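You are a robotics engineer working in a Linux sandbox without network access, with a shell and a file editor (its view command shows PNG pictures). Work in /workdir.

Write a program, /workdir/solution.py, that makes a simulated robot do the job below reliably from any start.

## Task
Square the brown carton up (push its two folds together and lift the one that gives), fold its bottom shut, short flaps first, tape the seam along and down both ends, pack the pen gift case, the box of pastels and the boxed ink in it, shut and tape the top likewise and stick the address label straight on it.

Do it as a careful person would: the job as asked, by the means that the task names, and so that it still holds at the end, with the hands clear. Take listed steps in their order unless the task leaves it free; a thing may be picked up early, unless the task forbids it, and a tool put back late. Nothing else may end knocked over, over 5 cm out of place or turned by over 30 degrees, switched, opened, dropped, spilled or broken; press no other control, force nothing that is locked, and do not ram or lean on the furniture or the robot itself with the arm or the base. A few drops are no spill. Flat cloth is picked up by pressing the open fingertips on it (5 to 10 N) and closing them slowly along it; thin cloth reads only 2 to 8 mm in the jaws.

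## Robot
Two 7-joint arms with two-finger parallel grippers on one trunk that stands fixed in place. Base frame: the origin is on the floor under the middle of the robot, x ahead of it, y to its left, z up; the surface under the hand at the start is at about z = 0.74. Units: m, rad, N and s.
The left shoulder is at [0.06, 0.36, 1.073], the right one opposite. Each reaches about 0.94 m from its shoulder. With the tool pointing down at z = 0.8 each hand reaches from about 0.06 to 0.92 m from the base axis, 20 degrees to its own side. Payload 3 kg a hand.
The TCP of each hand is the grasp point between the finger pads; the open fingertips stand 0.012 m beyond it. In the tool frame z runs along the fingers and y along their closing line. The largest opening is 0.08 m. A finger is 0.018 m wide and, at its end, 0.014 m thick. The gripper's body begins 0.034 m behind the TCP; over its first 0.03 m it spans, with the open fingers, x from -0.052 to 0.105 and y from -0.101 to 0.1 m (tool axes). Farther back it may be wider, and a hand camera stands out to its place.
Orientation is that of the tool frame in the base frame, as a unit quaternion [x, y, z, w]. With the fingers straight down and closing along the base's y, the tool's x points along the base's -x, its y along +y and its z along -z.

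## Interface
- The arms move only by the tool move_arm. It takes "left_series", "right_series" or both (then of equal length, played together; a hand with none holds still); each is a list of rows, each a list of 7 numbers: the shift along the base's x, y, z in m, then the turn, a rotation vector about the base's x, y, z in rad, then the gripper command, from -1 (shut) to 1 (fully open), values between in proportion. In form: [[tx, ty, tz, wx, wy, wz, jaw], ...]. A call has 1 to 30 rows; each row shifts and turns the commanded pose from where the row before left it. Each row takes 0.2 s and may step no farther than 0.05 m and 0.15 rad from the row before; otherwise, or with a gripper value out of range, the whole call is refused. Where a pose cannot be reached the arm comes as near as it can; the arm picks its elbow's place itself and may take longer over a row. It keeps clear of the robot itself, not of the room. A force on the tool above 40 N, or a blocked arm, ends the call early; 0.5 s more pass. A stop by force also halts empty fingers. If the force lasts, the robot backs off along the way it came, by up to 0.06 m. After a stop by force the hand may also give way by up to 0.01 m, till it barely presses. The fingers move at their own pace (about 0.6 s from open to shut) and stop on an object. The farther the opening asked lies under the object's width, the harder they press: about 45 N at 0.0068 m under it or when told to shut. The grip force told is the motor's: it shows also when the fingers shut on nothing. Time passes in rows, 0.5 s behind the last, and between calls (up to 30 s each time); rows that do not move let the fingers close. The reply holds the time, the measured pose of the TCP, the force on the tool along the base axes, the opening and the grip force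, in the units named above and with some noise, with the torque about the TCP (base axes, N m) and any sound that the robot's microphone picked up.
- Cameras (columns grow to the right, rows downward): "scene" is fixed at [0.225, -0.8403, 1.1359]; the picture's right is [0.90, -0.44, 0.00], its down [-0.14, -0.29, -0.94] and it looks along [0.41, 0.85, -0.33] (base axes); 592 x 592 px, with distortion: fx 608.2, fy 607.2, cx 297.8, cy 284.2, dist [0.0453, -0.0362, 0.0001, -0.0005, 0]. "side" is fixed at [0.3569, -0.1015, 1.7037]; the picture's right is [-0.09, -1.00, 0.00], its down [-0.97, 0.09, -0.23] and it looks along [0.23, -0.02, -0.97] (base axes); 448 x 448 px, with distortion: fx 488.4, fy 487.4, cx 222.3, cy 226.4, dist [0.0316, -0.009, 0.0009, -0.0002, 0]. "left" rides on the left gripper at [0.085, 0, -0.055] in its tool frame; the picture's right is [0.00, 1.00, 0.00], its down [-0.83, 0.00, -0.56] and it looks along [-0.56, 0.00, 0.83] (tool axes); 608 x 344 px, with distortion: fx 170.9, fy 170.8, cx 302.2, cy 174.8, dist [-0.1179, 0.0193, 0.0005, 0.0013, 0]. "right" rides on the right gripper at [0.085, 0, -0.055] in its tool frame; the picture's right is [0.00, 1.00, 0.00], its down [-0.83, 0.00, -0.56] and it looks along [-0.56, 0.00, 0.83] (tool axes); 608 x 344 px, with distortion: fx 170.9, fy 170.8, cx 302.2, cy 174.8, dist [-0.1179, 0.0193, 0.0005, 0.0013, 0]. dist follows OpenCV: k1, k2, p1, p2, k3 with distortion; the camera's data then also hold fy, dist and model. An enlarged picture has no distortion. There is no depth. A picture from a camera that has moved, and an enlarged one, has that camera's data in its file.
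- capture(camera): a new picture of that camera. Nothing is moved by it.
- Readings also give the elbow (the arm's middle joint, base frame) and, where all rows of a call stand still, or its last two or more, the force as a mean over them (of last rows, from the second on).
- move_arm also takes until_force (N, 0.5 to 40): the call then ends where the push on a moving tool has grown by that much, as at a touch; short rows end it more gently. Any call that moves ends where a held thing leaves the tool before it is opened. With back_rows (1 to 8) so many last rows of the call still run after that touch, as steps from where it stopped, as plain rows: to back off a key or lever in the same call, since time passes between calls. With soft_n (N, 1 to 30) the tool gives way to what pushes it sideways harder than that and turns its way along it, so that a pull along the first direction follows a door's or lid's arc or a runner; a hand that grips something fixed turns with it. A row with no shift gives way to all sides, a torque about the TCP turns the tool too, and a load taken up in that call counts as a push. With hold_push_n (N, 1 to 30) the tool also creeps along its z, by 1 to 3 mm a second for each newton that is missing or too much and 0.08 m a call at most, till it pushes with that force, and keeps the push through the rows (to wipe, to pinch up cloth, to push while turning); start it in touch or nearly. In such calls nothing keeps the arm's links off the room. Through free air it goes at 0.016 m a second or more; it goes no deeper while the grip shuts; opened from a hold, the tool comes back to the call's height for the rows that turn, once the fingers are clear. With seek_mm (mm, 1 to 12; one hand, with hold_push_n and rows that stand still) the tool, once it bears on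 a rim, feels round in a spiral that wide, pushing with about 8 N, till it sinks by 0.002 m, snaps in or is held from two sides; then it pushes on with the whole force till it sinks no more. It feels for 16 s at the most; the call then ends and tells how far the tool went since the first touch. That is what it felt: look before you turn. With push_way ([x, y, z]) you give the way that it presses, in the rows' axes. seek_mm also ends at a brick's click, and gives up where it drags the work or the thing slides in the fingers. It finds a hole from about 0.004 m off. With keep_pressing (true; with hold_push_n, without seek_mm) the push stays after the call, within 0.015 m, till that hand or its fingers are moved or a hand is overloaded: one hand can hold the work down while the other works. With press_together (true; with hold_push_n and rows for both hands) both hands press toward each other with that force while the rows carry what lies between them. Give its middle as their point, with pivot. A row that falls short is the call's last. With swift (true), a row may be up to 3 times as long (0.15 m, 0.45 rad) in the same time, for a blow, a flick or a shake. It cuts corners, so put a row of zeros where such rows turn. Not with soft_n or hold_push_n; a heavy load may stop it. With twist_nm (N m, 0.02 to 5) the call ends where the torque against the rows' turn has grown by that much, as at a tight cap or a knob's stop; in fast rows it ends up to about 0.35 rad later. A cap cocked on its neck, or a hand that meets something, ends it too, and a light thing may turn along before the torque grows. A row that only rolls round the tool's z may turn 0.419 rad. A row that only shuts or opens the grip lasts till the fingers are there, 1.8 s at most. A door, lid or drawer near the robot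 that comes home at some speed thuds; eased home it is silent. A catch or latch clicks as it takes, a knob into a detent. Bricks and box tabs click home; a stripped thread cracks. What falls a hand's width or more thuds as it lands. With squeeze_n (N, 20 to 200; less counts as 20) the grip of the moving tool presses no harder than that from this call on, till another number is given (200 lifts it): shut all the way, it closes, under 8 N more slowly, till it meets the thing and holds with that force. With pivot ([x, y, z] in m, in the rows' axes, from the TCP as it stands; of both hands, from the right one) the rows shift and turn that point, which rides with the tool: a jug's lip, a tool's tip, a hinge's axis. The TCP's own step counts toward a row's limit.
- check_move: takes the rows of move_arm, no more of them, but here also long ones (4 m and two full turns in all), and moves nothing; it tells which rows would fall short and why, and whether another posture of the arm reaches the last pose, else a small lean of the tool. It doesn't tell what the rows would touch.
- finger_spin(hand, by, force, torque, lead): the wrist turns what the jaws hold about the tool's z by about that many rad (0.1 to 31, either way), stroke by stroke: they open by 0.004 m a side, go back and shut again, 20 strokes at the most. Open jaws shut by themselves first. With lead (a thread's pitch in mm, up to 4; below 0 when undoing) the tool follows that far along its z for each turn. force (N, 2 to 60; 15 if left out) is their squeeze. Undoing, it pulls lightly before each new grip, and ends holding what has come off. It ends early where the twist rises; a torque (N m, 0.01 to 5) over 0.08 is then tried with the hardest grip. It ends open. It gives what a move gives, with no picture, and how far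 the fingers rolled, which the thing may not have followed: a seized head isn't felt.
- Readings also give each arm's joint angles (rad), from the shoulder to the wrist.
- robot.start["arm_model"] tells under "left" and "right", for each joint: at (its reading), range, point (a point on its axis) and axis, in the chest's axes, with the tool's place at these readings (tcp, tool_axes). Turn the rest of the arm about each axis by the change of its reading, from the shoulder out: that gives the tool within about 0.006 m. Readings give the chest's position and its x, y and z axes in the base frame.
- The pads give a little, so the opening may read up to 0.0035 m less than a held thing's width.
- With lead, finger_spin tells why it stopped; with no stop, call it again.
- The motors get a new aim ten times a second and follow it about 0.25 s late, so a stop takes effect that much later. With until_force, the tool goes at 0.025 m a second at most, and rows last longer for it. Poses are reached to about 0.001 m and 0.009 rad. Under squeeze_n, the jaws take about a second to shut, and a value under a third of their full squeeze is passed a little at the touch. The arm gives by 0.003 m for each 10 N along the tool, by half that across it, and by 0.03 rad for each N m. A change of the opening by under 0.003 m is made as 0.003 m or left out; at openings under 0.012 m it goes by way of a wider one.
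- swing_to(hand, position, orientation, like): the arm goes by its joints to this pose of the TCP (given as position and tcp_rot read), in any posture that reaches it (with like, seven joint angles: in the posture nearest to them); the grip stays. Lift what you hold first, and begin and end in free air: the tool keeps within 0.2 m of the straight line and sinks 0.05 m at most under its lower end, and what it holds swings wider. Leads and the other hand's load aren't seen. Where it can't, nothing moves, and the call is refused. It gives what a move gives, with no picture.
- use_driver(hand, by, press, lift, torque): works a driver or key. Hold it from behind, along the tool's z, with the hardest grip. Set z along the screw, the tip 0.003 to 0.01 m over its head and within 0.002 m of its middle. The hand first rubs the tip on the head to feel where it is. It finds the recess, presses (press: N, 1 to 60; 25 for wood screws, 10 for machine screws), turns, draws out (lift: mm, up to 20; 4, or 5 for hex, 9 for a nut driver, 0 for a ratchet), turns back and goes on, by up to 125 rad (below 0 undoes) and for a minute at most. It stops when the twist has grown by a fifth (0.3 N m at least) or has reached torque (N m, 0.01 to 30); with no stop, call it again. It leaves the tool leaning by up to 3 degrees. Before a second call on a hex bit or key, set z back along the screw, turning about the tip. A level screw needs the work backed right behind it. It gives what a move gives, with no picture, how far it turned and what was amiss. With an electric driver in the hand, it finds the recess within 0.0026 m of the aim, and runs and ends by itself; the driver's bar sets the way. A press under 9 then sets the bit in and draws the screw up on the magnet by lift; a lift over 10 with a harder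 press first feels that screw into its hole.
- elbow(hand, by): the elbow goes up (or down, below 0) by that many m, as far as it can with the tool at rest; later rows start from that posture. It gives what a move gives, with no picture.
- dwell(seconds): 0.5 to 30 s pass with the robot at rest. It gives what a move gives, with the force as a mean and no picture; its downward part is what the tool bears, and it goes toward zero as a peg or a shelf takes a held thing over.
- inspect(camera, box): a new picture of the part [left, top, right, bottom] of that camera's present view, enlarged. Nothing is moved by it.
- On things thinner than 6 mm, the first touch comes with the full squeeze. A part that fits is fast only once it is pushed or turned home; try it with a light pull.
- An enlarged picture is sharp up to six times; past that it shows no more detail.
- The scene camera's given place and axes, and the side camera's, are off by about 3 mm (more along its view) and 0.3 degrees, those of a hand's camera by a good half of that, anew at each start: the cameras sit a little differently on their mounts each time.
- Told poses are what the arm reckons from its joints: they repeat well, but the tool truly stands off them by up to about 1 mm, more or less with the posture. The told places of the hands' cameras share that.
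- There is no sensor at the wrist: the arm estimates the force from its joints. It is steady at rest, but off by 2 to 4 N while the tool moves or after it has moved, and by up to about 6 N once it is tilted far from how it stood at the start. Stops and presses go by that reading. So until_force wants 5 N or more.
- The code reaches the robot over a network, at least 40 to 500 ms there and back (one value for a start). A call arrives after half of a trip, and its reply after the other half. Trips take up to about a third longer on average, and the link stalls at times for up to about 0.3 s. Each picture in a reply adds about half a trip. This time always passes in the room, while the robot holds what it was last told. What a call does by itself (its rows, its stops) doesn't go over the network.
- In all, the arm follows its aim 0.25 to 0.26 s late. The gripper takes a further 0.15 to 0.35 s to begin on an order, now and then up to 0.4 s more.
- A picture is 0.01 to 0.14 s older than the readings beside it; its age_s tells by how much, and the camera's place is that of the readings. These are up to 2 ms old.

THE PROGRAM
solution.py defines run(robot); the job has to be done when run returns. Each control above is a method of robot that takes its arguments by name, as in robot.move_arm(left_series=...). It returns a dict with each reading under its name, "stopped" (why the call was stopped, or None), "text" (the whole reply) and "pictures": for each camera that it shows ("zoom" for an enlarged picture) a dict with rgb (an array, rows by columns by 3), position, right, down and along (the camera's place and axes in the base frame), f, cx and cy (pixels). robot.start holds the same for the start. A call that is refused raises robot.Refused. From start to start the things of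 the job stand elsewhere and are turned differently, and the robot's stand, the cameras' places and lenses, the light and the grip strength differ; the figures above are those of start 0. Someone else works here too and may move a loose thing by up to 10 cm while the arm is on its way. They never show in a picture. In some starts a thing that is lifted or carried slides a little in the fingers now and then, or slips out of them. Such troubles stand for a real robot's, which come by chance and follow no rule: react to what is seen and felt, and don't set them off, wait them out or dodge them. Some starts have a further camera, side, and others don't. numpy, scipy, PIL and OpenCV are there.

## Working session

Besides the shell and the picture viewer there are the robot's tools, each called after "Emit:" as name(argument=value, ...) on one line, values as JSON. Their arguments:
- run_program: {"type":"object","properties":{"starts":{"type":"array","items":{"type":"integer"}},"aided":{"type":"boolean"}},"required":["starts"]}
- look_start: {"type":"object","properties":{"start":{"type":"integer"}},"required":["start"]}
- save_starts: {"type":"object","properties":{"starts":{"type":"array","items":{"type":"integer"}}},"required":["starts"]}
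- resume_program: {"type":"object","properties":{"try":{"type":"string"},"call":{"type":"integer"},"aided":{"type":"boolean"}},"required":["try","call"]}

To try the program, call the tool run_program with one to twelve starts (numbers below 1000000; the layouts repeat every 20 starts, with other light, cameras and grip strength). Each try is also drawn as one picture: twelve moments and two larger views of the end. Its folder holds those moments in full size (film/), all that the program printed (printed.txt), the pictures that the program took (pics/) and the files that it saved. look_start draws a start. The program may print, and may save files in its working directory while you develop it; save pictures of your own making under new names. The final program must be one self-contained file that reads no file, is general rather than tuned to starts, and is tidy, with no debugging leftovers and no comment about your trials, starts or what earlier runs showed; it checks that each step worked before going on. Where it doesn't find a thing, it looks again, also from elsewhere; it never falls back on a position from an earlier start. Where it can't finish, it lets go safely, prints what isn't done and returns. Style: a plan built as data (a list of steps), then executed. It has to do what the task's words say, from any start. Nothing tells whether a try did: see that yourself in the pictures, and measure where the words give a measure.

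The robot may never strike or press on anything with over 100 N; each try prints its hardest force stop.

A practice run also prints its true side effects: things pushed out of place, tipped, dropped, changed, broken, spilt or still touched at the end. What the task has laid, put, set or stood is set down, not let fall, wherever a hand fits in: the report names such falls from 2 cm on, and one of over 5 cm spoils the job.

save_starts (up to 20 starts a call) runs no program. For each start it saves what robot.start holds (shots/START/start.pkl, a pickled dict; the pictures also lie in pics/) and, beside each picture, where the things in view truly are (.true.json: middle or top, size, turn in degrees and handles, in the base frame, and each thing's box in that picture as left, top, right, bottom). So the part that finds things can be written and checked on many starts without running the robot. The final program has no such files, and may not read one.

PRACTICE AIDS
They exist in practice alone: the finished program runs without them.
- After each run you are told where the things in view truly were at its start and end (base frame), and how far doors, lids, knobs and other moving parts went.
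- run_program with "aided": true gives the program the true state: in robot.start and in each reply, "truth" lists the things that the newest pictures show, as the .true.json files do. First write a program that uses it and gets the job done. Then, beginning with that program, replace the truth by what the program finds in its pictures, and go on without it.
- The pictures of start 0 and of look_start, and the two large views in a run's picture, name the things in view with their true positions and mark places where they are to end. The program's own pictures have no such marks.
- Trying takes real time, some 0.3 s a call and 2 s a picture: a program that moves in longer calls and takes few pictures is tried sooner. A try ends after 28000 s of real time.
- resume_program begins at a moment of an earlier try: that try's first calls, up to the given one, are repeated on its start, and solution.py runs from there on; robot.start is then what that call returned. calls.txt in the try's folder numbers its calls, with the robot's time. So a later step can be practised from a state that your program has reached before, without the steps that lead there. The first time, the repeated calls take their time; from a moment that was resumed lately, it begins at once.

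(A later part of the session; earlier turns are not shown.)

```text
truly, at the end (base frame, m): brown carton middle [0.435, -0.194, 0.79], turned 40.0 degrees; pen gift case middle [0.45, 0.075, 0.753], turned -93.0 degrees; brown carton inside top [0.482, -0.249, 0.748], turned 40.0 degrees; box of pastels middle [0.563, 0.166, 0.752], turned -178.0 degrees; boxed ink middle [0.54, 0.01, 0.766], turned -84.0 degrees; address label middle [0.66, 0.1, 0.815], turned -90.0 degrees; brown carton front top flap middle [0.413, -0.167, 0.845], turned to -78.5 degrees (shut 90.0, open 0.0); brown carton right wall middle [0.564, -0.179, 0.79], turned to 89.2 degrees (shut 90.0, open 0.0); brown carton right bottom flap middle [0.537, -0.202, 0.746], turned to 89.9 degrees (shut 90.0, open 0.0); brown carton front bottom flap middle [0.458, -0.221, 0.742], turned to 90.3 degrees (shut 90.0, open 0.0); brown carton right top flap middle [0.564, -0.179, 0.87], turned to 0.3 degrees (shut 90.0, open 0.0); label feeder middle [0.686, 0.1, 0.777], turned -90.0 degrees; brown carton back bottom flap middle [0.506, -0.275, 0.742], turned to 90.2 degrees (shut 90.0, open 0.0); brown carton left bottom flap middle [0.428, -0.294, 0.746], turned to 89.9 degrees (shut 90.0, open 0.0); brown carton back wall middle [0.53, -0.302, 0.79], turned to 90.8 degrees (shut 90.0, open 0.0); brown carton left top flap middle [0.401, -0.317, 0.87], turned to 0.0 degrees (shut 90.0, open 0.0)
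truly, parts that move: brown carton back wall turns from 90 (shut) to 0 (open) degrees: 178 at the start, 45 to 178 on the way, 90.8 at the end; brown carton left wall turns from 90 (shut) to 0 (open) degrees: 2 at the start, 2 to 135 on the way, 89.2 at the end; brown carton back top flap turns from 90 (shut) to 0 (open) degrees: 0 at the start, -134.5 to 2.1 on the way, -77.3 at the end; brown carton back bottom flap turns from 90 (shut) to 0 (open) degrees: 0 at the start, -0.4 to 90.4 on the way, 90.2 at the end; brown carton front top flap turns from 90 (shut) to 0 (open) degrees: 0 at the start, -136.6 to 1.1 on the way, -78.5 at the end; brown carton front bottom flap turns from 90 (shut) to 0 (open) degrees: 0 at the start, 0 to 90.4 on the way, 90.3 at the end; brown carton left top flap turns from 90 (shut) to 0 (open) degrees: 0 at the start, 0 to 0 on the way, 0 at the end; brown carton left bottom flap turns from 90 (shut) to 0 (open) degrees: 0 at the start, 0 to 156.6 on the way, 89.9 at the end
legs [[62], [37]]
Traceback (most recent call last):
  File "solution.py", line 2025, in run
    if not perform(rec, job, step):
           ~~~~~~~^^^^^^^^^^^^^^^^
  File "solution.py", line 1908, in perform
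    if attempt(robot, step.says, step.do, job, *step.arguments):
       ~~~~~~~^^^^^^^^^^^^^^^^^^^^^^^^^^^^^^^^^^^^^^^^^^^^^^^^^
  File "solution.py", line 2003, in attempt
    action(*arguments)
    ~~~~~~^^^^^^^^^^^^
  File "solution.py", line 1768, in pack
    self.take_good(name)
    ~~~~~~~~~~~~~~^^^^^^
  File "solution.py", line 1747, in take_good
    require(abs(vec(*good.size[1:]) - body.grip("left", 0.0, squeeze_n=20)).min() < 0.008, f"the {name} is not in the fingers")
                     ^^^^
NameError: name 'good' is not defined

start 77: the program crashed; ended at 726 s after 346 calls; force stops 0; side effects: none; picture: runs/127_start77/film.png
truly, at the start (base frame, m): brown carton middle [0.51, -0.223, 0.742], turned -117.0 degrees; pen gift case middle [0.316, 0.003, 0.753], turned 113.0 degrees; brown carton inside top [0.473, -0.204, 0.813], turned -117.0 degrees; box of pastels middle [0.434, 0.07, 0.752], turned 14.0 degrees; boxed ink middle [0.429, -0.05, 0.766], turned -176.0 degrees; address label middle [0.599, 0.057, 0.815], turned -82.0 degrees; label feeder middle [0.625, 0.061, 0.777], turned -82.0 degrees; brown carton back top flap middle [0.521, -0.386, 0.751], turned to 0.0 degrees (shut 90.0, open 0.0); brown carton back wall middle [0.446, -0.348, 0.751], turned to 178.0 degrees (shut 90.0, open 0.0); brown carton back bottom flap middle [0.371, -0.309, 0.751], turned to 0.0 degrees (shut 90.0, open 0.0); brown carton front top flap middle [0.585, -0.262, 0.742], turned to 0.0 degrees (shut 90.0, open 0.0); brown carton right bottom flap middle [0.359, -0.342, 0.744], turned to -0.0 degrees (shut 90.0, open 0.0); brown carton left top flap middle [0.597, -0.229, 0.748], turned to 0.0 degrees (shut 90.0, open 0.0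); brown carton left wall middle [0.526, -0.192, 0.748], turned to 2.0 degrees (shut 90.0, open 0.0); brown carton front bottom flap middle [0.436, -0.185, 0.742], turned to 0.0 degrees (shut 90.0, open 0.0); brown carton left bottom flap middle [0.455, -0.156, 0.748], turned to 0.0 degrees (shut 90.0, open 0.0)
truly, at the end (base frame, m): brown carton middle [0.43, -0.222, 0.79], turned 35.0 degrees; pen gift case middle [0.316, 0.003, 0.753], turned 113.0 degrees; brown carton inside top [0.471, -0.281, 0.748], turned 35.0 degrees; box of pastels middle [0.436, 0.089, 0.752], turned 15.0 degrees; boxed ink middle [0.513, -0.01, 0.766], turned -173.0 degrees; address label middle [0.599, 0.057, 0.815], turned -82.0 degrees; brown carton front top flap middle [0.41, -0.194, 0.845], turned to -78.9 degrees (shut 90.0, open 0.0); brown carton front bottom flap middle [0.451, -0.252, 0.742], turned to 90.3 degrees (shut 90.0, open 0.0); brown carton right bottom flap middle [0.532, -0.24, 0.746], turned to 90.0 degrees (shut 90.0, open 0.0); brown carton right wall middle [0.561, -0.22, 0.79], turned to 88.5 degrees (shut 90.0, open 0.0); brown carton left bottom flap middle [0.414, -0.32, 0.746], turned to 90.0 degrees (shut 90.0, open 0.0); brown carton left wall middle [0.385, -0.342, 0.79], turned to 88.5 degrees (shut 90.0, open 0.0); brown carton right top flap middle [0.56, -0.219, 0.87], turned to 0.0 degrees (shut 90.0, open 0.0); brown carton back bottom flap middle [0.495, -0.309, 0.742], turned to 90.2 degrees (shut 90.0, open 0.0); brown carton left top flap middle [0.385, -0.342, 0.87], turned to 0.0 degrees (shut 90.0, open 0.0); label feeder middle [0.625, 0.061, 0.777], turned -82.0 degrees
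truly, parts that move: brown carton back top flap turns from 90 (shut) to 0 (open) degrees: 0 at the start, -136.5 to 2 on the way, -78.8 at the end; brown carton back wall turns from 90 (shut) to 0 (open) degrees: 178 at the start, 45 to 178 on the way, 91.5 at the end; brown carton back bottom flap turns from 90 (shut) to 0 (open) degrees: 0 at the start, -0.2 to 90.4 on the way, 90.2 at the end; brown carton front top flap turns from 90 (shut) to 0 (open) degrees: 0 at the start, -136.6 to 1.6 on the way, -78.9 at the end; brown carton right bottom flap turns from 90 (shut) to 0 (open) degrees: -0 at the start, -0 to 163.8 on the way, 90 at the end; brown carton left top flap turns from 90 (shut) to 0 (open) degrees: 0 at the start, 0 to 0 on the way, 0 at the end; brown carton left wall turns from 90 (shut) to 0 (open) degrees: 2 at the start, 2 to 135 on the way, 88.5 at the end; brown carton front bottom flap turns from 90 (shut) to 0 (open) degrees: 0 at the start, 0 to 90.4 on the way, 90.3 at the end
make room: something is in the hand's way
make room: something is in the hand's way
legs [[38], [36]]
Traceback (most recent call last):
  File "solution.py", line 2025, in run
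    if not perform(rec, job, step):
           ~~~~~~~^^^^^^^^^^^^^^^^
  File "solution.py", line 1908, in perform
    if attempt(robot, step.says, step.do, job, *step.arguments):
       ~~~~~~~^^^^^^^^^^^^^^^^^^^^^^^^^^^^^^^^^^^^^^^^^^^^^^^^^
  File "solution.py", line 2003, in attempt
    action(*arguments)
    ~~~~~~^^^^^^^^^^^^
  File "solution.py", line 1768, in pack
    self.take_good(name)
    ~~~~~~~~~~~~~~^^^^^^
  File "solution.py", line 1747, in take_good
    require(abs(vec(*good.size[1:]) - body.grip("left", 0.0, squeeze_n=20)).min() < 0.008, f"the {name} is not in the fingers")
                     ^^^^
NameError: name 'good' is not defined

start 61: the program crashed; ended at 615 s after 300 calls; force stops 0; side effects: none; picture: runs/127_start61/film.png
truly, at the start (base frame, m): brown carton middle [0.506, -0.248, 0.742], turned -97.0 degrees; pen gift case middle [0.371, 0.056, 0.753], turned 68.0 degrees; brown carton inside top [0.464, -0.243, 0.813], turned -97.0 degrees; box of pastels middle [0.488, -0.075, 0.752], turned 26.0 degrees; boxed ink middle [0.612, -0.115, 0.766], turned 92.0 degrees; address label middle [0.552, 0.049, 0.815], turned -82.0 degrees; label feeder middle [0.578, 0.053, 0.777], turned -82.0 degrees; brown carton back wall middle [0.488, -0.387, 0.751], turned to 178.0 degrees (shut 90.0, open 0.0); brown carton back top flap middle [0.572, -0.397, 0.751], turned to 0.0 degrees (shut 90.0, open 0.0); brown carton back bottom flap middle [0.405, -0.376, 0.751], turned to 0.0 degrees (shut 90.0, open 0.0); brown carton right bottom flap middle [0.405, -0.412, 0.744], turned to -0.0 degrees (shut 90.0, open 0.0); blue tape gun middle [0.542, -0.615, 0.769], turned 4.0 degrees; brown carton front top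 flap middle [0.589, -0.258, 0.742], turned to 0.0 degrees (shut 90.0, open 0.0); brown carton left bottom flap middle [0.431, -0.203, 0.748], turned to 0.0 degrees (shut 90.0, open 0.0); brown carton left wall middle [0.51, -0.213, 0.748], turned to 2.0 degrees (shut 90.0, open 0.0); brown carton left top flap middle [0.589, -0.223, 0.748], turned to 0.0 degrees (shut 90.0, open 0.0)
truly, at the end (base frame, m): brown carton middle [0.416, -0.21, 0.79], turned 40.0 degrees; pen gift case middle [0.371, 0.056, 0.753], turned 68.0 degrees; brown carton inside top [0.462, -0.265, 0.748], turned 40.0 degrees; box of pastels middle [0.45, 0.005, 0.752], turned 0.0 degrees; boxed ink middle [0.612, -0.115, 0.766], turned 92.0 degrees; address label middle [0.552, 0.049, 0.815], turned -82.0 degrees; brown carton front top flap middle [0.394, -0.184, 0.845], turned to -78.5 degrees (shut 90.0, open 0.0); label feeder middle [0.578, 0.053, 0.777], turned -82.0 degrees; brown carton front bottom flap middle [0.439, -0.238, 0.742], turned to 90.3 degrees (shut 90.0, open 0.0); brown carton right bottom flap middle [0.519, -0.219, 0.746], turned to 89.9 degrees (shut 90.0, open 0.0); brown carton right wall middle [0.545, -0.196, 0.79], turned to 88.6 degrees (shut 90.0, open 0.0); brown carton right top flap middle [0.545, -0.195, 0.87], turned to 0.3 degrees (shut 90.0, open 0.0); brown carton left bottom flap middle [0.409, -0.31, 0.746], turned to 89.9 degrees (shut 90.0, open 0.0); brown carton left top flap middle [0.382, -0.333, 0.87], turned to 0.0 degrees (shut 90.0, open 0.0); brown carton back bottom flap middle [0.488, -0.291, 0.742], turned to 90.2 degrees (shut 90.0, open 0.0); brown carton left wall middle [0.382, -0.333, 0.79], turned to 88.6 degrees (shut 90.0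, open 0.0)
truly, parts that move: brown carton back wall turns from 90 (shut) to 0 (open) degrees: 178 at the start, 45 to 178 on the way, 91.4 at the end; brown carton back top flap turns from 90 (shut) to 0 (open) degrees: 0 at the start, -135.4 to 1.7 on the way, -77.7 at the end; brown carton back bottom flap turns from 90 (shut) to 0 (open) degrees: 0 at the start, 0 to 90.3 on the way, 90.2 at the end; brown carton right bottom flap turns from 90 (shut) to 0 (open) degrees: -0 at the start, -0 to 162.9 on the way, 89.9 at the end; brown carton front top flap turns from 90 (shut) to 0 (open) degrees: 0 at the start, -136.8 to 1.1 on the way, -78.5 at the end; brown carton left bottom flap turns from 90 (shut) to 0 (open) degrees: 0 at the start, 0 to 157.1 on the way, 89.9 at the end; brown carton left wall turns from 90 (shut) to 0 (open) degrees: 2 at the start, 2 to 135 on the way, 88.6 at the end; brown carton left top flap turns from 90 (shut) to 0 (open) degrees: 0 at the start, 0 to 0 on the way, 0 at the end
legs [[60], [39]]
Traceback (most recent call last):
  File "solution.py", line 2025, in run
    if not perform(rec, job, step):
           ~~~~~~~^^^^^^^^^^^^^^^^
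  File "solution.py", line 1908, in perform
    if attempt(robot, step.says, step.do, job, *step.arguments):
       ~~~~~~~^^^^^^^^^^^^^^^^^^^^^^^^^^^^^^^^^^^^^^^^^^^^^^^^^
  File "solution.py", line 2003, in attempt
    action(*arguments)
    ~~~~~~^^^^^^^^^^^^
  File "solution.py", line 1768, in pack
    self.take_good(name)
    ~~~~~~~~~~~~~~^^^^^^
  File "solution.py", line 1747, in take_good
    require(abs(vec(*good.size[1:]) - body.grip("left", 0.0, squeeze_n=20)).min() < 0.008, f"the {name} is not in the fingers")
                     ^^^^
NameError: name 'good' is not defined

start 62: the program crashed; ended at 682 s after 322 calls; force stops 0; side effects: none; picture: runs/127_start62/film.png
truly, at the start (base frame, m): brown carton middle [0.499, -0.164, 0.742], turned -10.0 degrees; pen gift case middle [0.446, 0.208, 0.753], turned -87.0 degrees; brown carton inside top [0.491, -0.206, 0.813], turned -10.0 degrees; box of pastels middle [0.551, 0.183, 0.752], turned -108.0 degrees; boxed ink middle [0.595, 0.032, 0.766], turned 36.0 degrees; address label middle [0.723, 0.154, 0.815], turned -76.0 degrees; label feeder middle [0.748, 0.161, 0.777], turned -76.0 degrees; brown carton left bottom flap middle [0.45, -0.237, 0.748], turned to 0.0 degrees (shut 90.0, open 0.0); brown carton front bottom flap middle [0.484, -0.247, 0.742], turned to 0.0 degrees (shut 90.0, open 0.0); brown carton left wall middle [0.464, -0.158, 0.748], turned to 2.0 degrees (shut 90.0, open 0.0); brown carton back bottom flap middle [0.621, -0.271, 0.751], turned to 0.0 degrees (shut 90.0, open 0.0); blue tape gun middle [0.59, -0.397, 0.769], turned -3.0 degrees; brown carton back wall middle [0.636, -0.189, 0.751], turned to 178.0 degrees (shut 90.0, open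 0.0); brown carton left top flap middle [0.478, -0.079, 0.748], turned to 0.0 degrees (shut 90.0, open 0.0); brown carton front top flap middle [0.513, -0.082, 0.742], turned to 0.0 degrees (shut 90.0, open 0.0); brown carton back top flap middle [0.651, -0.106, 0.751], turned to 0.0 degrees (shut 90.0, open 0.0)
truly, at the end (base frame, m): brown carton middle [0.464, -0.13, 0.79], turned 40.0 degrees; pen gift case middle [0.446, 0.208, 0.753], turned -87.0 degrees; brown carton inside top [0.51, -0.185, 0.748], turned 40.0 degrees; box of pastels middle [0.548, 0.181, 0.752], turned -133.0 degrees; boxed ink middle [0.634, 0.102, 0.766], turned 34.0 degrees; address label middle [0.723, 0.154, 0.815], turned -76.0 degrees; brown carton front top flap middle [0.441, -0.103, 0.846], turned to -77.2 degrees (shut 90.0, open 0.0); label feeder middle [0.748, 0.161, 0.777], turned -76.0 degrees; brown carton right wall middle [0.592, -0.116, 0.79], turned to 89.5 degrees (shut 90.0, open 0.0); brown carton front bottom flap middle [0.487, -0.157, 0.742], turned to 90.3 degrees (shut 90.0, open 0.0); brown carton right bottom flap middle [0.565, -0.139, 0.746], turned to 90.0 degrees (shut 90.0, open 0.0); brown carton right top flap middle [0.592, -0.116, 0.87], turned to 0.8 degrees (shut 90.0, open 0.0); brown carton left top flap middle [0.429, -0.253, 0.87], turned to 0.1 degrees (shut 90.0, open 0.0); brown carton back bottom flap middle [0.534, -0.212, 0.742], turned to 90.2 degrees (shut 90.0, open 0.0); brown carton left bottom flap middle [0.456, -0.23, 0.746], turned to 90.0 degrees (shut 90.0, open 0.0); blue tape gun middle [0.636, -0.521, 0.769], turned 23.0 degrees
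truly, parts that move: brown carton left bottom flap turns from 90 (shut) to 0 (open) degrees: 0 at the start, 0 to 157.4 on the way, 90 at the end; brown carton front bottom flap turns from 90 (shut) to 0 (open) degrees: 0 at the start, 0 to 90.4 on the way, 90.3 at the end; brown carton left wall turns from 90 (shut) to 0 (open) degrees: 2 at the start, 2 to 135 on the way, 89.5 at the end; brown carton back bottom flap turns from 90 (shut) to 0 (open) degrees: 0 at the start, -0.2 to 90.3 on the way, 90.2 at the end; brown carton back wall turns from 90 (shut) to 0 (open) degrees: 178 at the start, 45 to 178 on the way, 90.5 at the end; brown carton left top flap turns from 90 (shut) to 0 (open) degrees: 0 at the start, 0 to 0.5 on the way, 0.1 at the end; brown carton front top flap turns from 90 (shut) to 0 (open) degrees: 0 at the start, -134.2 to 1.3 on the way, -77.2 at the end; brown carton back top flap turns from 90 (shut) to 0 (open) degrees: 0 at the start, -135.9 to 1.6 on the way, -78.3 at the end
make room: the fingers shut on nothing
legs [[42], [39]]
Traceback (most recent call last):
  File "solution.py", line 2025, in run
    if not perform(rec, job, step):
           ~~~~~~~^^^^^^^^^^^^^^^^
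  File "solution.py", line 1908, in perform
    if attempt(robot, step.says, step.do, job, *step.arguments):
       ~~~~~~~^^^^^^^^^^^^^^^^^^^^^^^^^^^^^^^^^^^^^^^^^^^^^^^^^
  File "solution.py", line 2003, in attempt
    action(*arguments)
    ~~~~~~^^^^^^^^^^^^
  File "solution.py", line 1768, in pack
    self.take_good(name)
    ~~~~~~~~~~~~~~^^^^^^
  File "solution.py", line 1747, in take_good
    require(abs(vec(*good.size[1:]) - body.grip("left", 0.0, squeeze_n=20)).min() < 0.008, f"the {name} is not in the fingers")
                     ^^^^
NameError: name 'good' is not defined

start 63: the program crashed; ended at 602 s after 306 calls; force stops 1, the hardest at 40 N; side effects: none; picture: runs/127_start63/film.png
truly, at the start (base frame, m): brown carton middle [0.556, -0.183, 0.742], turned -110.0 degrees; pen gift case middle [0.381, 0.051, 0.753], turned -110.0 degrees; brown carton inside top [0.516, -0.169, 0.813], turned -110.0 degrees; box of pastels middle [0.541, 0.152, 0.752], turned 157.0 degrees; boxed ink middle [0.476, 0.026, 0.766], turned 99.0 degrees; address label middle [0.605, 0.022, 0.815], turned -84.0 degrees; brown carton back top flap middle [0.586, -0.344, 0.751], turned to 0.0 degrees (shut 90.0, open 0.0); brown carton back wall middle [0.508, -0.315, 0.751], turned to 178.0 degrees (shut 90.0, open 0.0); brown carton right top flap middle [0.571, -0.375, 0.744], turned to -0.0 degrees (shut 90.0, open 0.0); brown carton right wall middle [0.496, -0.348, 0.744], turned to 2.0 degrees (shut 90.0, open 0.0); label feeder middle [0.631, 0.024, 0.777], turned -84.0 degrees; brown carton back bottom flap middle [0.429, -0.286, 0.751], turned to 0.0 degrees (shut 90.0, open 0.0); brown carton front top flap middle [0.635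, -0.212, 0.742], turned to 0.0 degrees (shut 90.0, open 0.0); brown carton right bottom flap middle [0.421, -0.32, 0.744], turned to -0.0 degrees (shut 90.0, open 0.0); brown carton left top flap middle [0.643, -0.178, 0.748], turned to 0.0 degrees (shut 90.0, open 0.0); brown carton left wall middle [0.568, -0.151, 0.748], turned to 2.0 degrees (shut 90.0, open 0.0)
truly, at the end (base frame, m): brown carton middle [0.416, -0.197, 0.79], turned 40.0 degrees; pen gift case middle [0.381, 0.07, 0.753], turned -111.0 degrees; brown carton inside top [0.463, -0.252, 0.748], turned 40.0 degrees; box of pastels middle [0.541, 0.152, 0.752], turned 157.0 degrees; boxed ink middle [0.497, 0.025, 0.766], turned 94.0 degrees; address label middle [0.605, 0.022, 0.815], turned -84.0 degrees; brown carton front top flap middle [0.393, -0.171, 0.845], turned to -78.8 degrees (shut 90.0, open 0.0); brown carton front bottom flap middle [0.439, -0.224, 0.742], turned to 90.3 degrees (shut 90.0, open 0.0); brown carton right wall middle [0.545, -0.182, 0.79], turned to 89.3 degrees (shut 90.0, open 0.0); brown carton right bottom flap middle [0.518, -0.206, 0.746], turned to 89.9 degrees (shut 90.0, open 0.0); label feeder middle [0.631, 0.024, 0.777], turned -84.0 degrees; brown carton right top flap middle [0.544, -0.183, 0.87], turned to 0.9 degrees (shut 90.0, open 0.0); brown carton left bottom flap middle [0.409, -0.297, 0.746], turned to 89.9 degrees (shut 90.0, open 0.0); brown carton back bottom flap middle [0.487, -0.279, 0.742], turned to 90.3 degrees (shut 90.0, open 0.0); brown carton left top flap middle [0.382, -0.321, 0.87], turned to 0.0 degrees (shut 90.0, open 0.0); brown carton left wall middle [0.382, -0.321, 0.79], turned to 89.3 degrees (shut 90.0, open 0.0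)
truly, parts that move: brown carton back top flap turns from 90 (shut) to 0 (open) degrees: 0 at the start, -134.9 to 2.6 on the way, -77.5 at the end; brown carton back wall turns from 90 (shut) to 0 (open) degrees: 178 at the start, 45 to 178 on the way, 90.7 at the end; brown carton right top flap turns from 90 (shut) to 0 (open) degrees: -0 at the start, -0 to 0.9 on the way, 0.9 at the end; brown carton right wall turns from 90 (shut) to 0 (open) degrees: 2 at the start, 2 to 135 on the way, 89.3 at the end; brown carton back bottom flap turns from 90 (shut) to 0 (open) degrees: 0 at the start, -0.2 to 90.4 on the way, 90.3 at the end; brown carton front top flap turns from 90 (shut) to 0 (open) degrees: 0 at the start, -137 to 1.1 on the way, -78.8 at the end; brown carton right bottom flap turns from 90 (shut) to 0 (open) degrees: -0 at the start, -0 to 160 on the way, 89.9 at the end; brown carton left top flap turns from 90 (shut) to 0 (open) degrees: 0 at the start, 0 to 0 on the way, 0 at the end
legs [[59], [60]]
Traceback (most recent call last):
  File "solution.py", line 2025, in run
    if not perform(rec, job, step):
           ~~~~~~~^^^^^^^^^^^^^^^^
  File "solution.py", line 1908, in perform
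    if attempt(robot, step.says, step.do, job, *step.arguments):
       ~~~~~~~^^^^^^^^^^^^^^^^^^^^^^^^^^^^^^^^^^^^^^^^^^^^^^^^^
  File "solution.py", line 2003, in attempt
    action(*arguments)
    ~~~~~~^^^^^^^^^^^^
  File "solution.py", line 1768, in pack
    self.take_good(name)
    ~~~~~~~~~~~~~~^^^^^^
  File "solution.py", line 1747, in take_good
    require(abs(vec(*good.size[1:]) - body.grip("left", 0.0, squeeze_n=20)).min() < 0.008, f"the {name} is not in the fingers")
                     ^^^^
NameError: name 'good' is not defined

start 64: the program crashed; ended at 681 s after 292 calls; force stops 1, the hardest at 40 N; side effects: none; picture: runs/127_start64/film.png
truly, at the start (base frame, m): brown carton middle [0.422, -0.186, 0.742], turned -80.0 degrees; pen gift case middle [0.399, 0.021, 0.753], turned -98.0 degrees; brown carton inside top [0.38, -0.194, 0.813], turned -80.0 degrees; box of pastels middle [0.507, 0.076, 0.752], turned -27.0 degrees; boxed ink middle [0.508, -0.016, 0.766], turned -173.0 degrees; address label middle [0.667, 0.051, 0.815], turned -112.0 degrees; brown carton back wall middle [0.446, -0.324, 0.751], turned to 178.0 degrees (shut 90.0, open 0.0); brown carton back top flap middle [0.528, -0.31, 0.751], turned to 0.0 degrees (shut 90.0, open 0.0); brown carton right wall middle [0.452, -0.359, 0.744], turned to 2.0 degrees (shut 90.0, open 0.0); brown carton back bottom flap middle [0.363, -0.339, 0.751], turned to 0.0 degrees (shut 90.0, open 0.0); brown carton right top flap middle [0.531, -0.345, 0.744], turned to -0.0 degrees (shut 90.0, open 0.0); brown carton right bottom flap middle [0.373, -0.373, 0.744], turned to -0.0 degrees (shut 90.0, open 0.0); brown carton left wall middle [0.416, -0.152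, 0.748], turned to 2.0 degrees (shut 90.0, open 0.0); brown carton front top flap middle [0.504, -0.172, 0.742], turned to 0.0 degrees (shut 90.0, open 0.0); brown carton front bottom flap middle [0.339, -0.201, 0.742], turned to 0.0 degrees (shut 90.0, open 0.0); brown carton left top flap middle [0.494, -0.138, 0.748], turned to 0.0 degrees (shut 90.0, open 0.0)
truly, at the end (base frame, m): brown carton middle [0.428, -0.236, 0.79], turned 30.0 degrees; pen gift case middle [0.399, 0.021, 0.753], turned -98.0 degrees; brown carton inside top [0.465, -0.298, 0.748], turned 30.0 degrees; box of pastels middle [0.507, 0.076, 0.752], turned -27.0 degrees; boxed ink middle [0.508, -0.016, 0.766], turned -173.0 degrees; address label middle [0.667, 0.051, 0.815], turned -112.0 degrees; brown carton front top flap middle [0.411, -0.205, 0.845], turned to -79.4 degrees (shut 90.0, open 0.0); brown carton front bottom flap middle [0.446, -0.267, 0.742], turned to 90.3 degrees (shut 90.0, open 0.0); brown carton right bottom flap middle [0.528, -0.262, 0.746], turned to 89.9 degrees (shut 90.0, open 0.0); brown carton right wall middle [0.558, -0.243, 0.79], turned to 88.5 degrees (shut 90.0, open 0.0); brown carton right top flap middle [0.558, -0.243, 0.87], turned to 0.0 degrees (shut 90.0, open 0.0); brown carton left bottom flap middle [0.404, -0.332, 0.746], turned to 89.9 degrees (shut 90.0, open 0.0); brown carton back bottom flap middle [0.486, -0.327, 0.742], turned to 90.3 degrees (shut 90.0, open 0.0); brown carton left top flap middle [0.374, -0.351, 0.87], turned to 0.0 degrees (shut 90.0, open 0.0); brown carton left wall middle [0.374, -0.351, 0.79], turned to 88.5 degrees (shut 90.0, open 0.0); brown carton back top flap middle [0.522, -0.388, 0.845], turned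 to -78.1 degrees (shut 90.0, open 0.0)
truly, parts that move: brown carton back wall turns from 90 (shut) to 0 (open) degrees: 178 at the start, 45 to 178 on the way, 91.5 at the end; brown carton back top flap turns from 90 (shut) to 0 (open) degrees: 0 at the start, -135 to 2.2 on the way, -78.1 at the end; brown carton right wall turns from 90 (shut) to 0 (open) degrees: 2 at the start, 2 to 135 on the way, 88.5 at the end; brown carton back bottom flap turns from 90 (shut) to 0 (open) degrees: 0 at the start, 0 to 90.4 on the way, 90.3 at the end; brown carton right top flap turns from 90 (shut) to 0 (open) degrees: -0 at the start, -0 to -0 on the way, 0 at the end; brown carton right bottom flap turns from 90 (shut) to 0 (open) degrees: -0 at the start, -0 to 164.5 on the way, 89.9 at the end; brown carton left wall turns from 90 (shut) to 0 (open) degrees: 2 at the start, 2 to 135 on the way, 88.5 at the end; brown carton front top flap turns from 90 (shut) to 0 (open) degrees: 0 at the start, -136.9 to 1 on the way, -79.4 at the end
legs [[43], [57]]
Traceback (most recent call last):
  File "solution.py", line 2025, in run
    if not perform(rec, job, step):
           ~~~~~~~^^^^^^^^^^^^^^^^
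  File "solution.py", line 1908, in perform
    if attempt(robot, step.says, step.do, job, *step.arguments):
       ~~~~~~~^^^^^^^^^^^^^^^^^^^^^^^^^^^^^^^^^^^^^^^^^^^^^^^^^
  File "solution.py", line 2003, in attempt
    action(*arguments)
    ~~~~~~^^^^^^^^^^^^
  File "solution.py", line 1768, in pack
    self.take_good(name)
    ~~~~~~~~~~~~~~^^^^^^
  File "solution.py", line 1747, in take_good
    require(abs(vec(*good.size[1:]) - body.grip("left", 0.0, squeeze_n=20)).min() < 0.008, f"the {name} is not in the fingers")
                     ^^^^
NameError: name 'good' is not defined

start 66: the program crashed; ended at 737 s after 317 calls; force stops 0; side effects: none; picture: runs/127_start66/film.png
truly, at the start (base frame, m): brown carton middle [0.614, -0.208, 0.742], turned -105.0 degrees; pen gift case middle [0.483, 0.102, 0.753], turned 59.0 degrees; brown carton inside top [0.574, -0.197, 0.813], turned -105.0 degrees; box of pastels middle [0.601, 0.02, 0.752], turned -100.0 degrees; boxed ink middle [0.462, -0.033, 0.766], turned -167.0 degrees; address label middle [0.692, 0.084, 0.815], turned -94.0 degrees; brown carton back bottom flap middle [0.496, -0.32, 0.751], turned to 0.0 degrees (shut 90.0, open 0.0); brown carton back wall middle [0.577, -0.343, 0.751], turned to 178.0 degrees (shut 90.0, open 0.0); brown carton front bottom flap middle [0.534, -0.185, 0.742], turned to 0.0 degrees (shut 90.0, open 0.0); brown carton back top flap middle [0.658, -0.365, 0.751], turned to 0.0 degrees (shut 90.0, open 0.0); label feeder middle [0.718, 0.082, 0.777], turned -94.0 degrees; brown carton left bottom flap middle [0.547, -0.153, 0.748], turned to 0.0 degrees (shut 90.0, open 0.0); brown carton left wall middle [0.624, -0.174, 0.748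], turned to 2.0 degrees (shut 90.0, open 0.0); brown carton front top flap middle [0.695, -0.23, 0.742], turned to 0.0 degrees (shut 90.0, open 0.0); brown carton left top flap middle [0.701, -0.195, 0.748], turned to 0.0 degrees (shut 90.0, open 0.0); blue tape gun middle [0.705, -0.547, 0.769], turned -3.0 degrees
truly, at the end (base frame, m): brown carton middle [0.485, -0.152, 0.79], turned 35.0 degrees; pen gift case middle [0.486, 0.121, 0.753], turned 58.0 degrees; brown carton inside top [0.527, -0.21, 0.748], turned 35.0 degrees; box of pastels middle [0.584, 0.099, 0.752], turned -126.0 degrees; boxed ink middle [0.705, -0.03, 0.766], turned -171.0 degrees; address label middle [0.692, 0.084, 0.815], turned -94.0 degrees; brown carton front top flap middle [0.465, -0.123, 0.845], turned to -79.0 degrees (shut 90.0, open 0.0); brown carton front bottom flap middle [0.506, -0.181, 0.742], turned to 90.3 degrees (shut 90.0, open 0.0); brown carton right wall middle [0.616, -0.148, 0.79], turned to 88.6 degrees (shut 90.0, open 0.0); brown carton right bottom flap middle [0.587, -0.169, 0.746], turned to 90.3 degrees (shut 90.0, open 0.0); label feeder middle [0.718, 0.082, 0.777], turned -94.0 degrees; brown carton right top flap middle [0.615, -0.149, 0.87], turned to 0.9 degrees (shut 90.0, open 0.0); brown carton left bottom flap middle [0.469, -0.25, 0.746], turned to 90.0 degrees (shut 90.0, open 0.0); brown carton back bottom flap middle [0.55, -0.238, 0.742], turned to 90.3 degrees (shut 90.0, open 0.0); brown carton left wall middle [0.44, -0.271, 0.79], turned to 88.6 degrees (shut 90.0, open 0.0); brown carton left top flap middle [0.44, -0.271, 0.87], turned to 0.0 degrees (shut 90.0, open 0.0)
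truly, parts that move: brown carton back bottom flap turns from 90 (shut) to 0 (open) degrees: 0 at the start, 0 to 90.4 on the way, 90.3 at the end; brown carton back wall turns from 90 (shut) to 0 (open) degrees: 178 at the start, 45 to 178 on the way, 91.4 at the end; brown carton front bottom flap turns from 90 (shut) to 0 (open) degrees: 0 at the start, 0 to 90.4 on the way, 90.3 at the end; brown carton back top flap turns from 90 (shut) to 0 (open) degrees: 0 at the start, -134.4 to 2.2 on the way, -77.7 at the end; brown carton left bottom flap turns from 90 (shut) to 0 (open) degrees: 0 at the start, 0 to 155.7 on the way, 90 at the end; brown carton left wall turns from 90 (shut) to 0 (open) degrees: 2 at the start, 2 to 135 on the way, 88.6 at the end; brown carton front top flap turns from 90 (shut) to 0 (open) degrees: 0 at the start, -136.4 to 1.1 on the way, -79 at the end; brown carton left top flap turns from 90 (shut) to 0 (open) degrees: 0 at the start, 0 to 0 on the way, 0 at the end
legs [[38], [56]]
Traceback (most recent call last):
  File "solution.py", line 2025, in run
    if not perform(rec, job, step):
           ~~~~~~~^^^^^^^^^^^^^^^^
  File "solution.py", line 1908, in perform
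    if attempt(robot, step.says, step.do, job, *step.arguments):
       ~~~~~~~^^^^^^^^^^^^^^^^^^^^^^^^^^^^^^^^^^^^^^^^^^^^^^^^^
  File "solution.py", line 2003, in attempt
    action(*arguments)
    ~~~~~~^^^^^^^^^^^^
  File "solution.py", line 1768, in pack
    self.take_good(name)
    ~~~~~~~~~~~~~~^^^^^^
  File "solution.py", line 1747, in take_good
    require(abs(vec(*good.size[1:]) - body.grip("left", 0.0, squeeze_n=20)).min() < 0.008, f"the {name} is not in the fingers")
                     ^^^^
NameError: name 'good' is not defined

start 68: the program ran to its end; ended at 489 s after 257 calls; force stops 0; side effects: none; picture: runs/127_start68/film.png
truly, at the start (base frame, m): brown carton middle [0.458, -0.239, 0.742], turned -46.0 degrees; pen gift case middle [0.364, -0.022, 0.753], turned -94.0 degrees; brown carton inside top [0.428, -0.268, 0.813], turned -46.0 degrees; box of pastels middle [0.491, 0.041, 0.752], turned 95.0 degrees; boxed ink middle [0.459, -0.058, 0.766], turned 24.0 degrees; address label middle [0.612, 0.059, 0.815], turned -87.0 degrees; label feeder middle [0.638, 0.061, 0.777], turned -87.0 degrees; brown carton back bottom flap middle [0.496, -0.397, 0.751], turned to 0.0 degrees (shut 90.0, open 0.0); brown carton right bottom flap middle [0.523, -0.42, 0.744], turned to -0.0 degrees (shut 90.0, open 0.0); brown carton back wall middle [0.556, -0.339, 0.751], turned to 178.0 degrees (shut 90.0, open 0.0); brown carton left top flap middle [0.491, -0.158, 0.748], turned to 0.0 degrees (shut 90.0, open 0.0); blue tape gun middle [0.539, -0.566, 0.769], turned 12.0 degrees; brown carton front bottom flap middle [0.398, -0.297, 0.742], turned to 0.0 degrees (shut 90.0, open 0.0); brown carton back top flap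 middle [0.616, -0.28, 0.751], turned to 0.0 degrees (shut 90.0, open 0.0); brown carton front top flap middle [0.518, -0.18, 0.742], turned to 0.0 degrees (shut 90.0, open 0.0); brown carton left bottom flap middle [0.376, -0.269, 0.748], turned to 0.0 degrees (shut 90.0, open 0.0)
truly, at the end (base frame, m): brown carton middle [0.442, -0.222, 0.859], turned -146.0 degrees; pen gift case middle [0.366, 0.0, 0.753], turned -120.0 degrees; brown carton inside top [0.482, -0.281, 0.901], turned -146.0 degrees; box of pastels middle [0.473, 0.077, 0.752], turned 75.0 degrees; boxed ink middle [0.621, -0.057, 0.766], turned 21.0 degrees; address label middle [0.612, 0.059, 0.815], turned -87.0 degrees; brown carton right bottom flap middle [0.422, -0.322, 0.904], turned to 89.5 degrees (shut 90.0, open 0.0); brown carton back bottom flap middle [0.504, -0.319, 0.929], turned to 52.7 degrees (shut 90.0, open 0.0); brown carton right wall middle [0.392, -0.342, 0.859], turned to 88.8 degrees (shut 90.0, open 0.0); brown carton back wall middle [0.52, -0.342, 0.859], turned to 91.2 degrees (shut 90.0, open 0.0); brown carton front bottom flap middle [0.458, -0.245, 0.929], turned to 52.7 degrees (shut 90.0, open 0.0); blue tape gun middle [0.536, -0.714, 0.769], turned 26.0 degrees; brown carton right top flap middle [0.392, -0.341, 0.779], turned to 0.0 degrees (shut 90.0, open 0.0); brown carton left bottom flap middle [0.54, -0.242, 0.905], turned to 87.8 degrees (shut 90.0, open 0.0); brown carton back top flap middle [0.519, -0.342, 0.775], turned to 0.7 degrees (shut 90.0, open 0.0); label feeder middle [0.638, 0.061, 0.777], turned -87.0 degrees
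truly, parts that move: brown carton back bottom flap turns from 90 (shut) to 0 (open) degrees: 0 at the start, -0.1 to 90.3 on the way, 52.7 at the end; brown carton right bottom flap turns from 90 (shut) to 0 (open) degrees: -0 at the start, -0 to 163.2 on the way, 89.5 at the end; brown carton back wall turns from 90 (shut) to 0 (open) degrees: 178 at the start, 45 to 178 on the way, 91.2 at the end; brown carton left top flap turns from 90 (shut) to 0 (open) degrees: 0 at the start, 0 to 0.1 on the way, 0 at the end; brown carton front bottom flap turns from 90 (shut) to 0 (open) degrees: 0 at the start, 0 to 90.3 on the way, 52.7 at the end; brown carton back top flap turns from 90 (shut) to 0 (open) degrees: 0 at the start, 0 to 1.1 on the way, 0.7 at the end; brown carton front top flap turns from 90 (shut) to 0 (open) degrees: 0 at the start, 0 to 0.7 on the way, 0.7 at the end; brown carton left bottom flap turns from 90 (shut) to 0 (open) degrees: 0 at the start, 0 to 156.6 on the way, 87.8 at the end
tape the bottom: stopped in row 9 (right hand): the held thing left the tool; the commanded pose is now the
tape the bottom: the tape gun is not to be seen
tape the bottom: the tape gun is not to be seen
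tape the bottom: the tape gun is not to be seen
tape the bottom: the tape gun is not to be seen
Not done: tape the bottom

start 73: the program crashed; ended at 746 s after 341 calls; force stops 0; side effects: none; picture: runs/127_start73/film.png
truly, at the start (base frame, m): brown carton middle [0.525, -0.314, 0.742], turned -65.0 degrees; pen gift case middle [0.425, -0.044, 0.753], turned -80.0 degrees; brown carton inside top [0.487, -0.331, 0.813], turned -65.0 degrees; box of pastels middle [0.574, -0.042, 0.752], turned 88.0 degrees; boxed ink middle [0.659, -0.128, 0.766], turned -26.0 degrees; address label middle [0.673, 0.021, 0.815], turned -101.0 degrees; brown carton back bottom flap middle [0.507, -0.476, 0.751], turned to 0.0 degrees (shut 90.0, open 0.0); brown carton front bottom flap middle [0.449, -0.349, 0.742], turned to 0.0 degrees (shut 90.0, open 0.0); brown carton back wall middle [0.583, -0.441, 0.751], turned to 178.0 degrees (shut 90.0, open 0.0); brown carton left bottom flap middle [0.438, -0.315, 0.748], turned to 0.0 degrees (shut 90.0, open 0.0); brown carton left wall middle [0.511, -0.282, 0.748], turned to 2.0 degrees (shut 90.0, open 0.0); brown carton right bottom flap middle [0.525, -0.506, 0.744], turned to -0.0 degrees (shut 90.0, open 0.0); brown carton back top flap middle [0.66, -0.406, 0.751], turned to 0.0 degrees (shut 90.0, open 0.0); brown carton front top flap middle [0.602, -0.279, 0.742], turned to 0.0 degrees (shut 90.0, open 0.0); brown carton left top flap middle [0.583, -0.249, 0.748], turned to 0.0 degrees (shut 90.0, open 0.0); blue tape gun middle [0.554, -0.657, 0.769], turned 7.0 degrees
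truly, at the end (base frame, m): brown carton middle [0.435, -0.216, 0.79], turned 40.0 degrees; pen gift case middle [0.406, 0.037, 0.753], turned -79.0 degrees; brown carton inside top [0.481, -0.271, 0.748], turned 40.0 degrees; box of pastels middle [0.528, 0.004, 0.752], turned 153.0 degrees; boxed ink middle [0.659, -0.128, 0.766], turned -26.0 degrees; address label middle [0.673, 0.021, 0.815], turned -101.0 degrees; brown carton front top flap middle [0.413, -0.19, 0.845], turned to -78.6 degrees (shut 90.0, open 0.0); brown carton front bottom flap middle [0.458, -0.244, 0.742], turned to 90.2 degrees (shut 90.0, open 0.0); brown carton right wall middle [0.564, -0.202, 0.79], turned to 89.1 degrees (shut 90.0, open 0.0); brown carton right bottom flap middle [0.537, -0.225, 0.746], turned to 89.9 degrees (shut 90.0, open 0.0); brown carton right top flap middle [0.564, -0.202, 0.87], turned to 0.1 degrees (shut 90.0, open 0.0); brown carton back bottom flap middle [0.506, -0.298, 0.742], turned to 90.2 degrees (shut 90.0, open 0.0); label feeder middle [0.698, 0.016, 0.777], turned -101.0 degrees; brown carton left bottom flap middle [0.427, -0.316, 0.746], turned to 89.9 degrees (shut 90.0, open 0.0); brown carton left top flap middle [0.4, -0.34, 0.87], turned to 0.0 degrees (shut 90.0, open 0.0); brown carton left wall middle [0.4, -0.34, 0.79], turned to 89.1 degrees (shut 90.0, open 0.0)
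truly, parts that move: brown carton back bottom flap turns from 90 (shut) to 0 (open) degrees: 0 at the start, -0.1 to 90.4 on the way, 90.2 at the end; brown carton front bottom flap turns from 90 (shut) to 0 (open) degrees: 0 at the start, 0 to 90.4 on the way, 90.2 at the end; brown carton back wall turns from 90 (shut) to 0 (open) degrees: 178 at the start, 45 to 178 on the way, 90.9 at the end; brown carton left bottom flap turns from 90 (shut) to 0 (open) degrees: 0 at the start, 0 to 159.1 on the way, 89.9 at the end; brown carton left wall turns from 90 (shut) to 0 (open) degrees: 2 at the start, 2 to 135 on the way, 89.1 at the end; brown carton right bottom flap turns from 90 (shut) to 0 (open) degrees: -0 at the start, -0 to 159.6 on the way, 89.9 at the end; brown carton back top flap turns from 90 (shut) to 0 (open) degrees: 0 at the start, -135 to 2.1 on the way, -78 at the end; brown carton front top flap turns from 90 (shut) to 0 (open) degrees: 0 at the start, -136 to 0.9 on the way, -78.6 at the end
make room: the pastels did not slide along
legs [[43], [58]]
Traceback (most recent call last):
  File "solution.py", line 2025, in run
    if not perform(rec, job, step):
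           ~~~~~~~^^^^^^^^^^^^^^^^
  File "solution.py", line 1908, in perform
    if attempt(robot, step.says, step.do, job, *step.arguments):
       ~~~~~~~^^^^^^^^^^^^^^^^^^^^^^^^^^^^^^^^^^^^^^^^^^^^^^^^^
  File "solution.py", line 2003, in attempt
    action(*arguments)
    ~~~~~~^^^^^^^^^^^^
  File "solution.py", line 1768, in pack
    self.take_good(name)
    ~~~~~~~~~~~~~~^^^^^^
  File "solution.py", line 1747, in take_good
    require(abs(vec(*good.size[1:]) - body.grip("left", 0.0, squeeze_n=20)).min() < 0.008, f"the {name} is not in the fingers")
                     ^^^^
NameError: name 'good' is not defined

start 79: the program crashed; ended at 713 s after 311 calls; force stops 1, the hardest at 40 N; side effects: none; picture: runs/127_start79/film.png
truly, at the start (base frame, m): brown carton middle [0.582, -0.252, 0.742], turned -124.0 degrees; pen gift case middle [0.419, 0.047, 0.753], turned 96.0 degrees; brown carton inside top [0.547, -0.228, 0.813], turned -124.0 degrees; box of pastels middle [0.516, 0.018, 0.752], turned 66.0 degrees; boxed ink middle [0.653, -0.064, 0.766], turned 116.0 degrees; address label middle [0.658, 0.081, 0.815], turned -89.0 degrees; label feeder middle [0.684, 0.081, 0.777], turned -89.0 degrees; brown carton back bottom flap middle [0.435, -0.321, 0.751], turned to 0.0 degrees (shut 90.0, open 0.0); brown carton back wall middle [0.504, -0.368, 0.751], turned to 178.0 degrees (shut 90.0, open 0.0); brown carton right bottom flap middle [0.418, -0.352, 0.744], turned to -0.0 degrees (shut 90.0, open 0.0); brown carton back top flap middle [0.574, -0.415, 0.751], turned to 0.0 degrees (shut 90.0, open 0.0); brown carton left bottom flap middle [0.536, -0.178, 0.748], turned to 0.0 degrees (shut 90.0, open 0.0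); brown carton front bottom flap middle [0.513, -0.205, 0.742], turned to 0.0 degrees (shut 90.0, open 0.0); brown carton left wall middle [0.602, -0.223, 0.748], turned to 2.0 degrees (shut 90.0, open 0.0); brown carton front top flap middle [0.652, -0.299, 0.742], turned to 0.0 degrees (shut 90.0, open 0.0); blue tape gun middle [0.565, -0.566, 0.769], turned 23.0 degrees
truly, at the end (base frame, m): brown carton middle [0.44, -0.226, 0.79], turned 35.0 degrees; pen gift case middle [0.399, 0.045, 0.753], turned 96.0 degrees; brown carton inside top [0.481, -0.285, 0.748], turned 35.0 degrees; box of pastels middle [0.517, 0.035, 0.752], turned 66.0 degrees; boxed ink middle [0.653, -0.064, 0.766], turned 116.0 degrees; address label middle [0.658, 0.081, 0.815], turned -89.0 degrees; brown carton front top flap middle [0.42, -0.197, 0.846], turned to -77.7 degrees (shut 90.0, open 0.0); brown carton front bottom flap middle [0.46, -0.255, 0.742], turned to 90.3 degrees (shut 90.0, open 0.0); brown carton right wall middle [0.571, -0.223, 0.79], turned to 87.9 degrees (shut 90.0, open 0.0); brown carton right bottom flap middle [0.542, -0.244, 0.746], turned to 90.0 degrees (shut 90.0, open 0.0); brown carton right top flap middle [0.571, -0.223, 0.87], turned to 0.3 degrees (shut 90.0, open 0.0); label feeder middle [0.684, 0.081, 0.777], turned -89.0 degrees; brown carton left top flap middle [0.395, -0.345, 0.87], turned to 0.0 degrees (shut 90.0, open 0.0); brown carton left bottom flap middle [0.424, -0.323, 0.746], turned to 90.0 degrees (shut 90.0, open 0.0); brown carton back bottom flap middle [0.506, -0.312, 0.742], turned to 90.3 degrees (shut 90.0, open 0.0); brown carton back top flap middle [0.546, -0.37, 0.845], turned to -78.5 degrees (shut 90.0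, open 0.0)
truly, parts that move: brown carton back bottom flap turns from 90 (shut) to 0 (open) degrees: 0 at the start, -0.2 to 90.5 on the way, 90.3 at the end; brown carton back wall turns from 90 (shut) to 0 (open) degrees: 178 at the start, 45 to 178 on the way, 92.1 at the end; brown carton right bottom flap turns from 90 (shut) to 0 (open) degrees: -0 at the start, -0 to 165.3 on the way, 90 at the end; brown carton back top flap turns from 90 (shut) to 0 (open) degrees: 0 at the start, -135.2 to 1.3 on the way, -78.5 at the end; brown carton left bottom flap turns from 90 (shut) to 0 (open) degrees: 0 at the start, 0 to 157 on the way, 90 at the end; brown carton front bottom flap turns from 90 (shut) to 0 (open) degrees: 0 at the start, 0 to 90.4 on the way, 90.3 at the end; brown carton left wall turns from 90 (shut) to 0 (open) degrees: 2 at the start, 2 to 135 on the way, 87.9 at the end; brown carton front top flap turns from 90 (shut) to 0 (open) degrees: 0 at the start, -134.1 to 1 on the way, -77.7 at the end
legs [[63], [40]]
Traceback (most recent call last):
  File "solution.py", line 2025, in run
    if not perform(rec, job, step):
           ~~~~~~~^^^^^^^^^^^^^^^^
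  File "solution.py", line 1908, in perform
    if attempt(robot, step.says, step.do, job, *step.arguments):
       ~~~~~~~^^^^^^^^^^^^^^^^^^^^^^^^^^^^^^^^^^^^^^^^^^^^^^^^^
  File "solution.py", line 2003, in attempt
    action(*arguments)
    ~~~~~~^^^^^^^^^^^^
  File "solution.py", line 1768, in pack
    self.take_good(name)
    ~~~~~~~~~~~~~~^^^^^^
  File "solution.py", line 1747, in take_good
    require(abs(vec(*good.size[1:]) - body.grip("left", 0.0, squeeze_n=20)).min() < 0.008, f"the {name} is not in the fingers")
                     ^^^^
NameError: name 'good' is not defined
```

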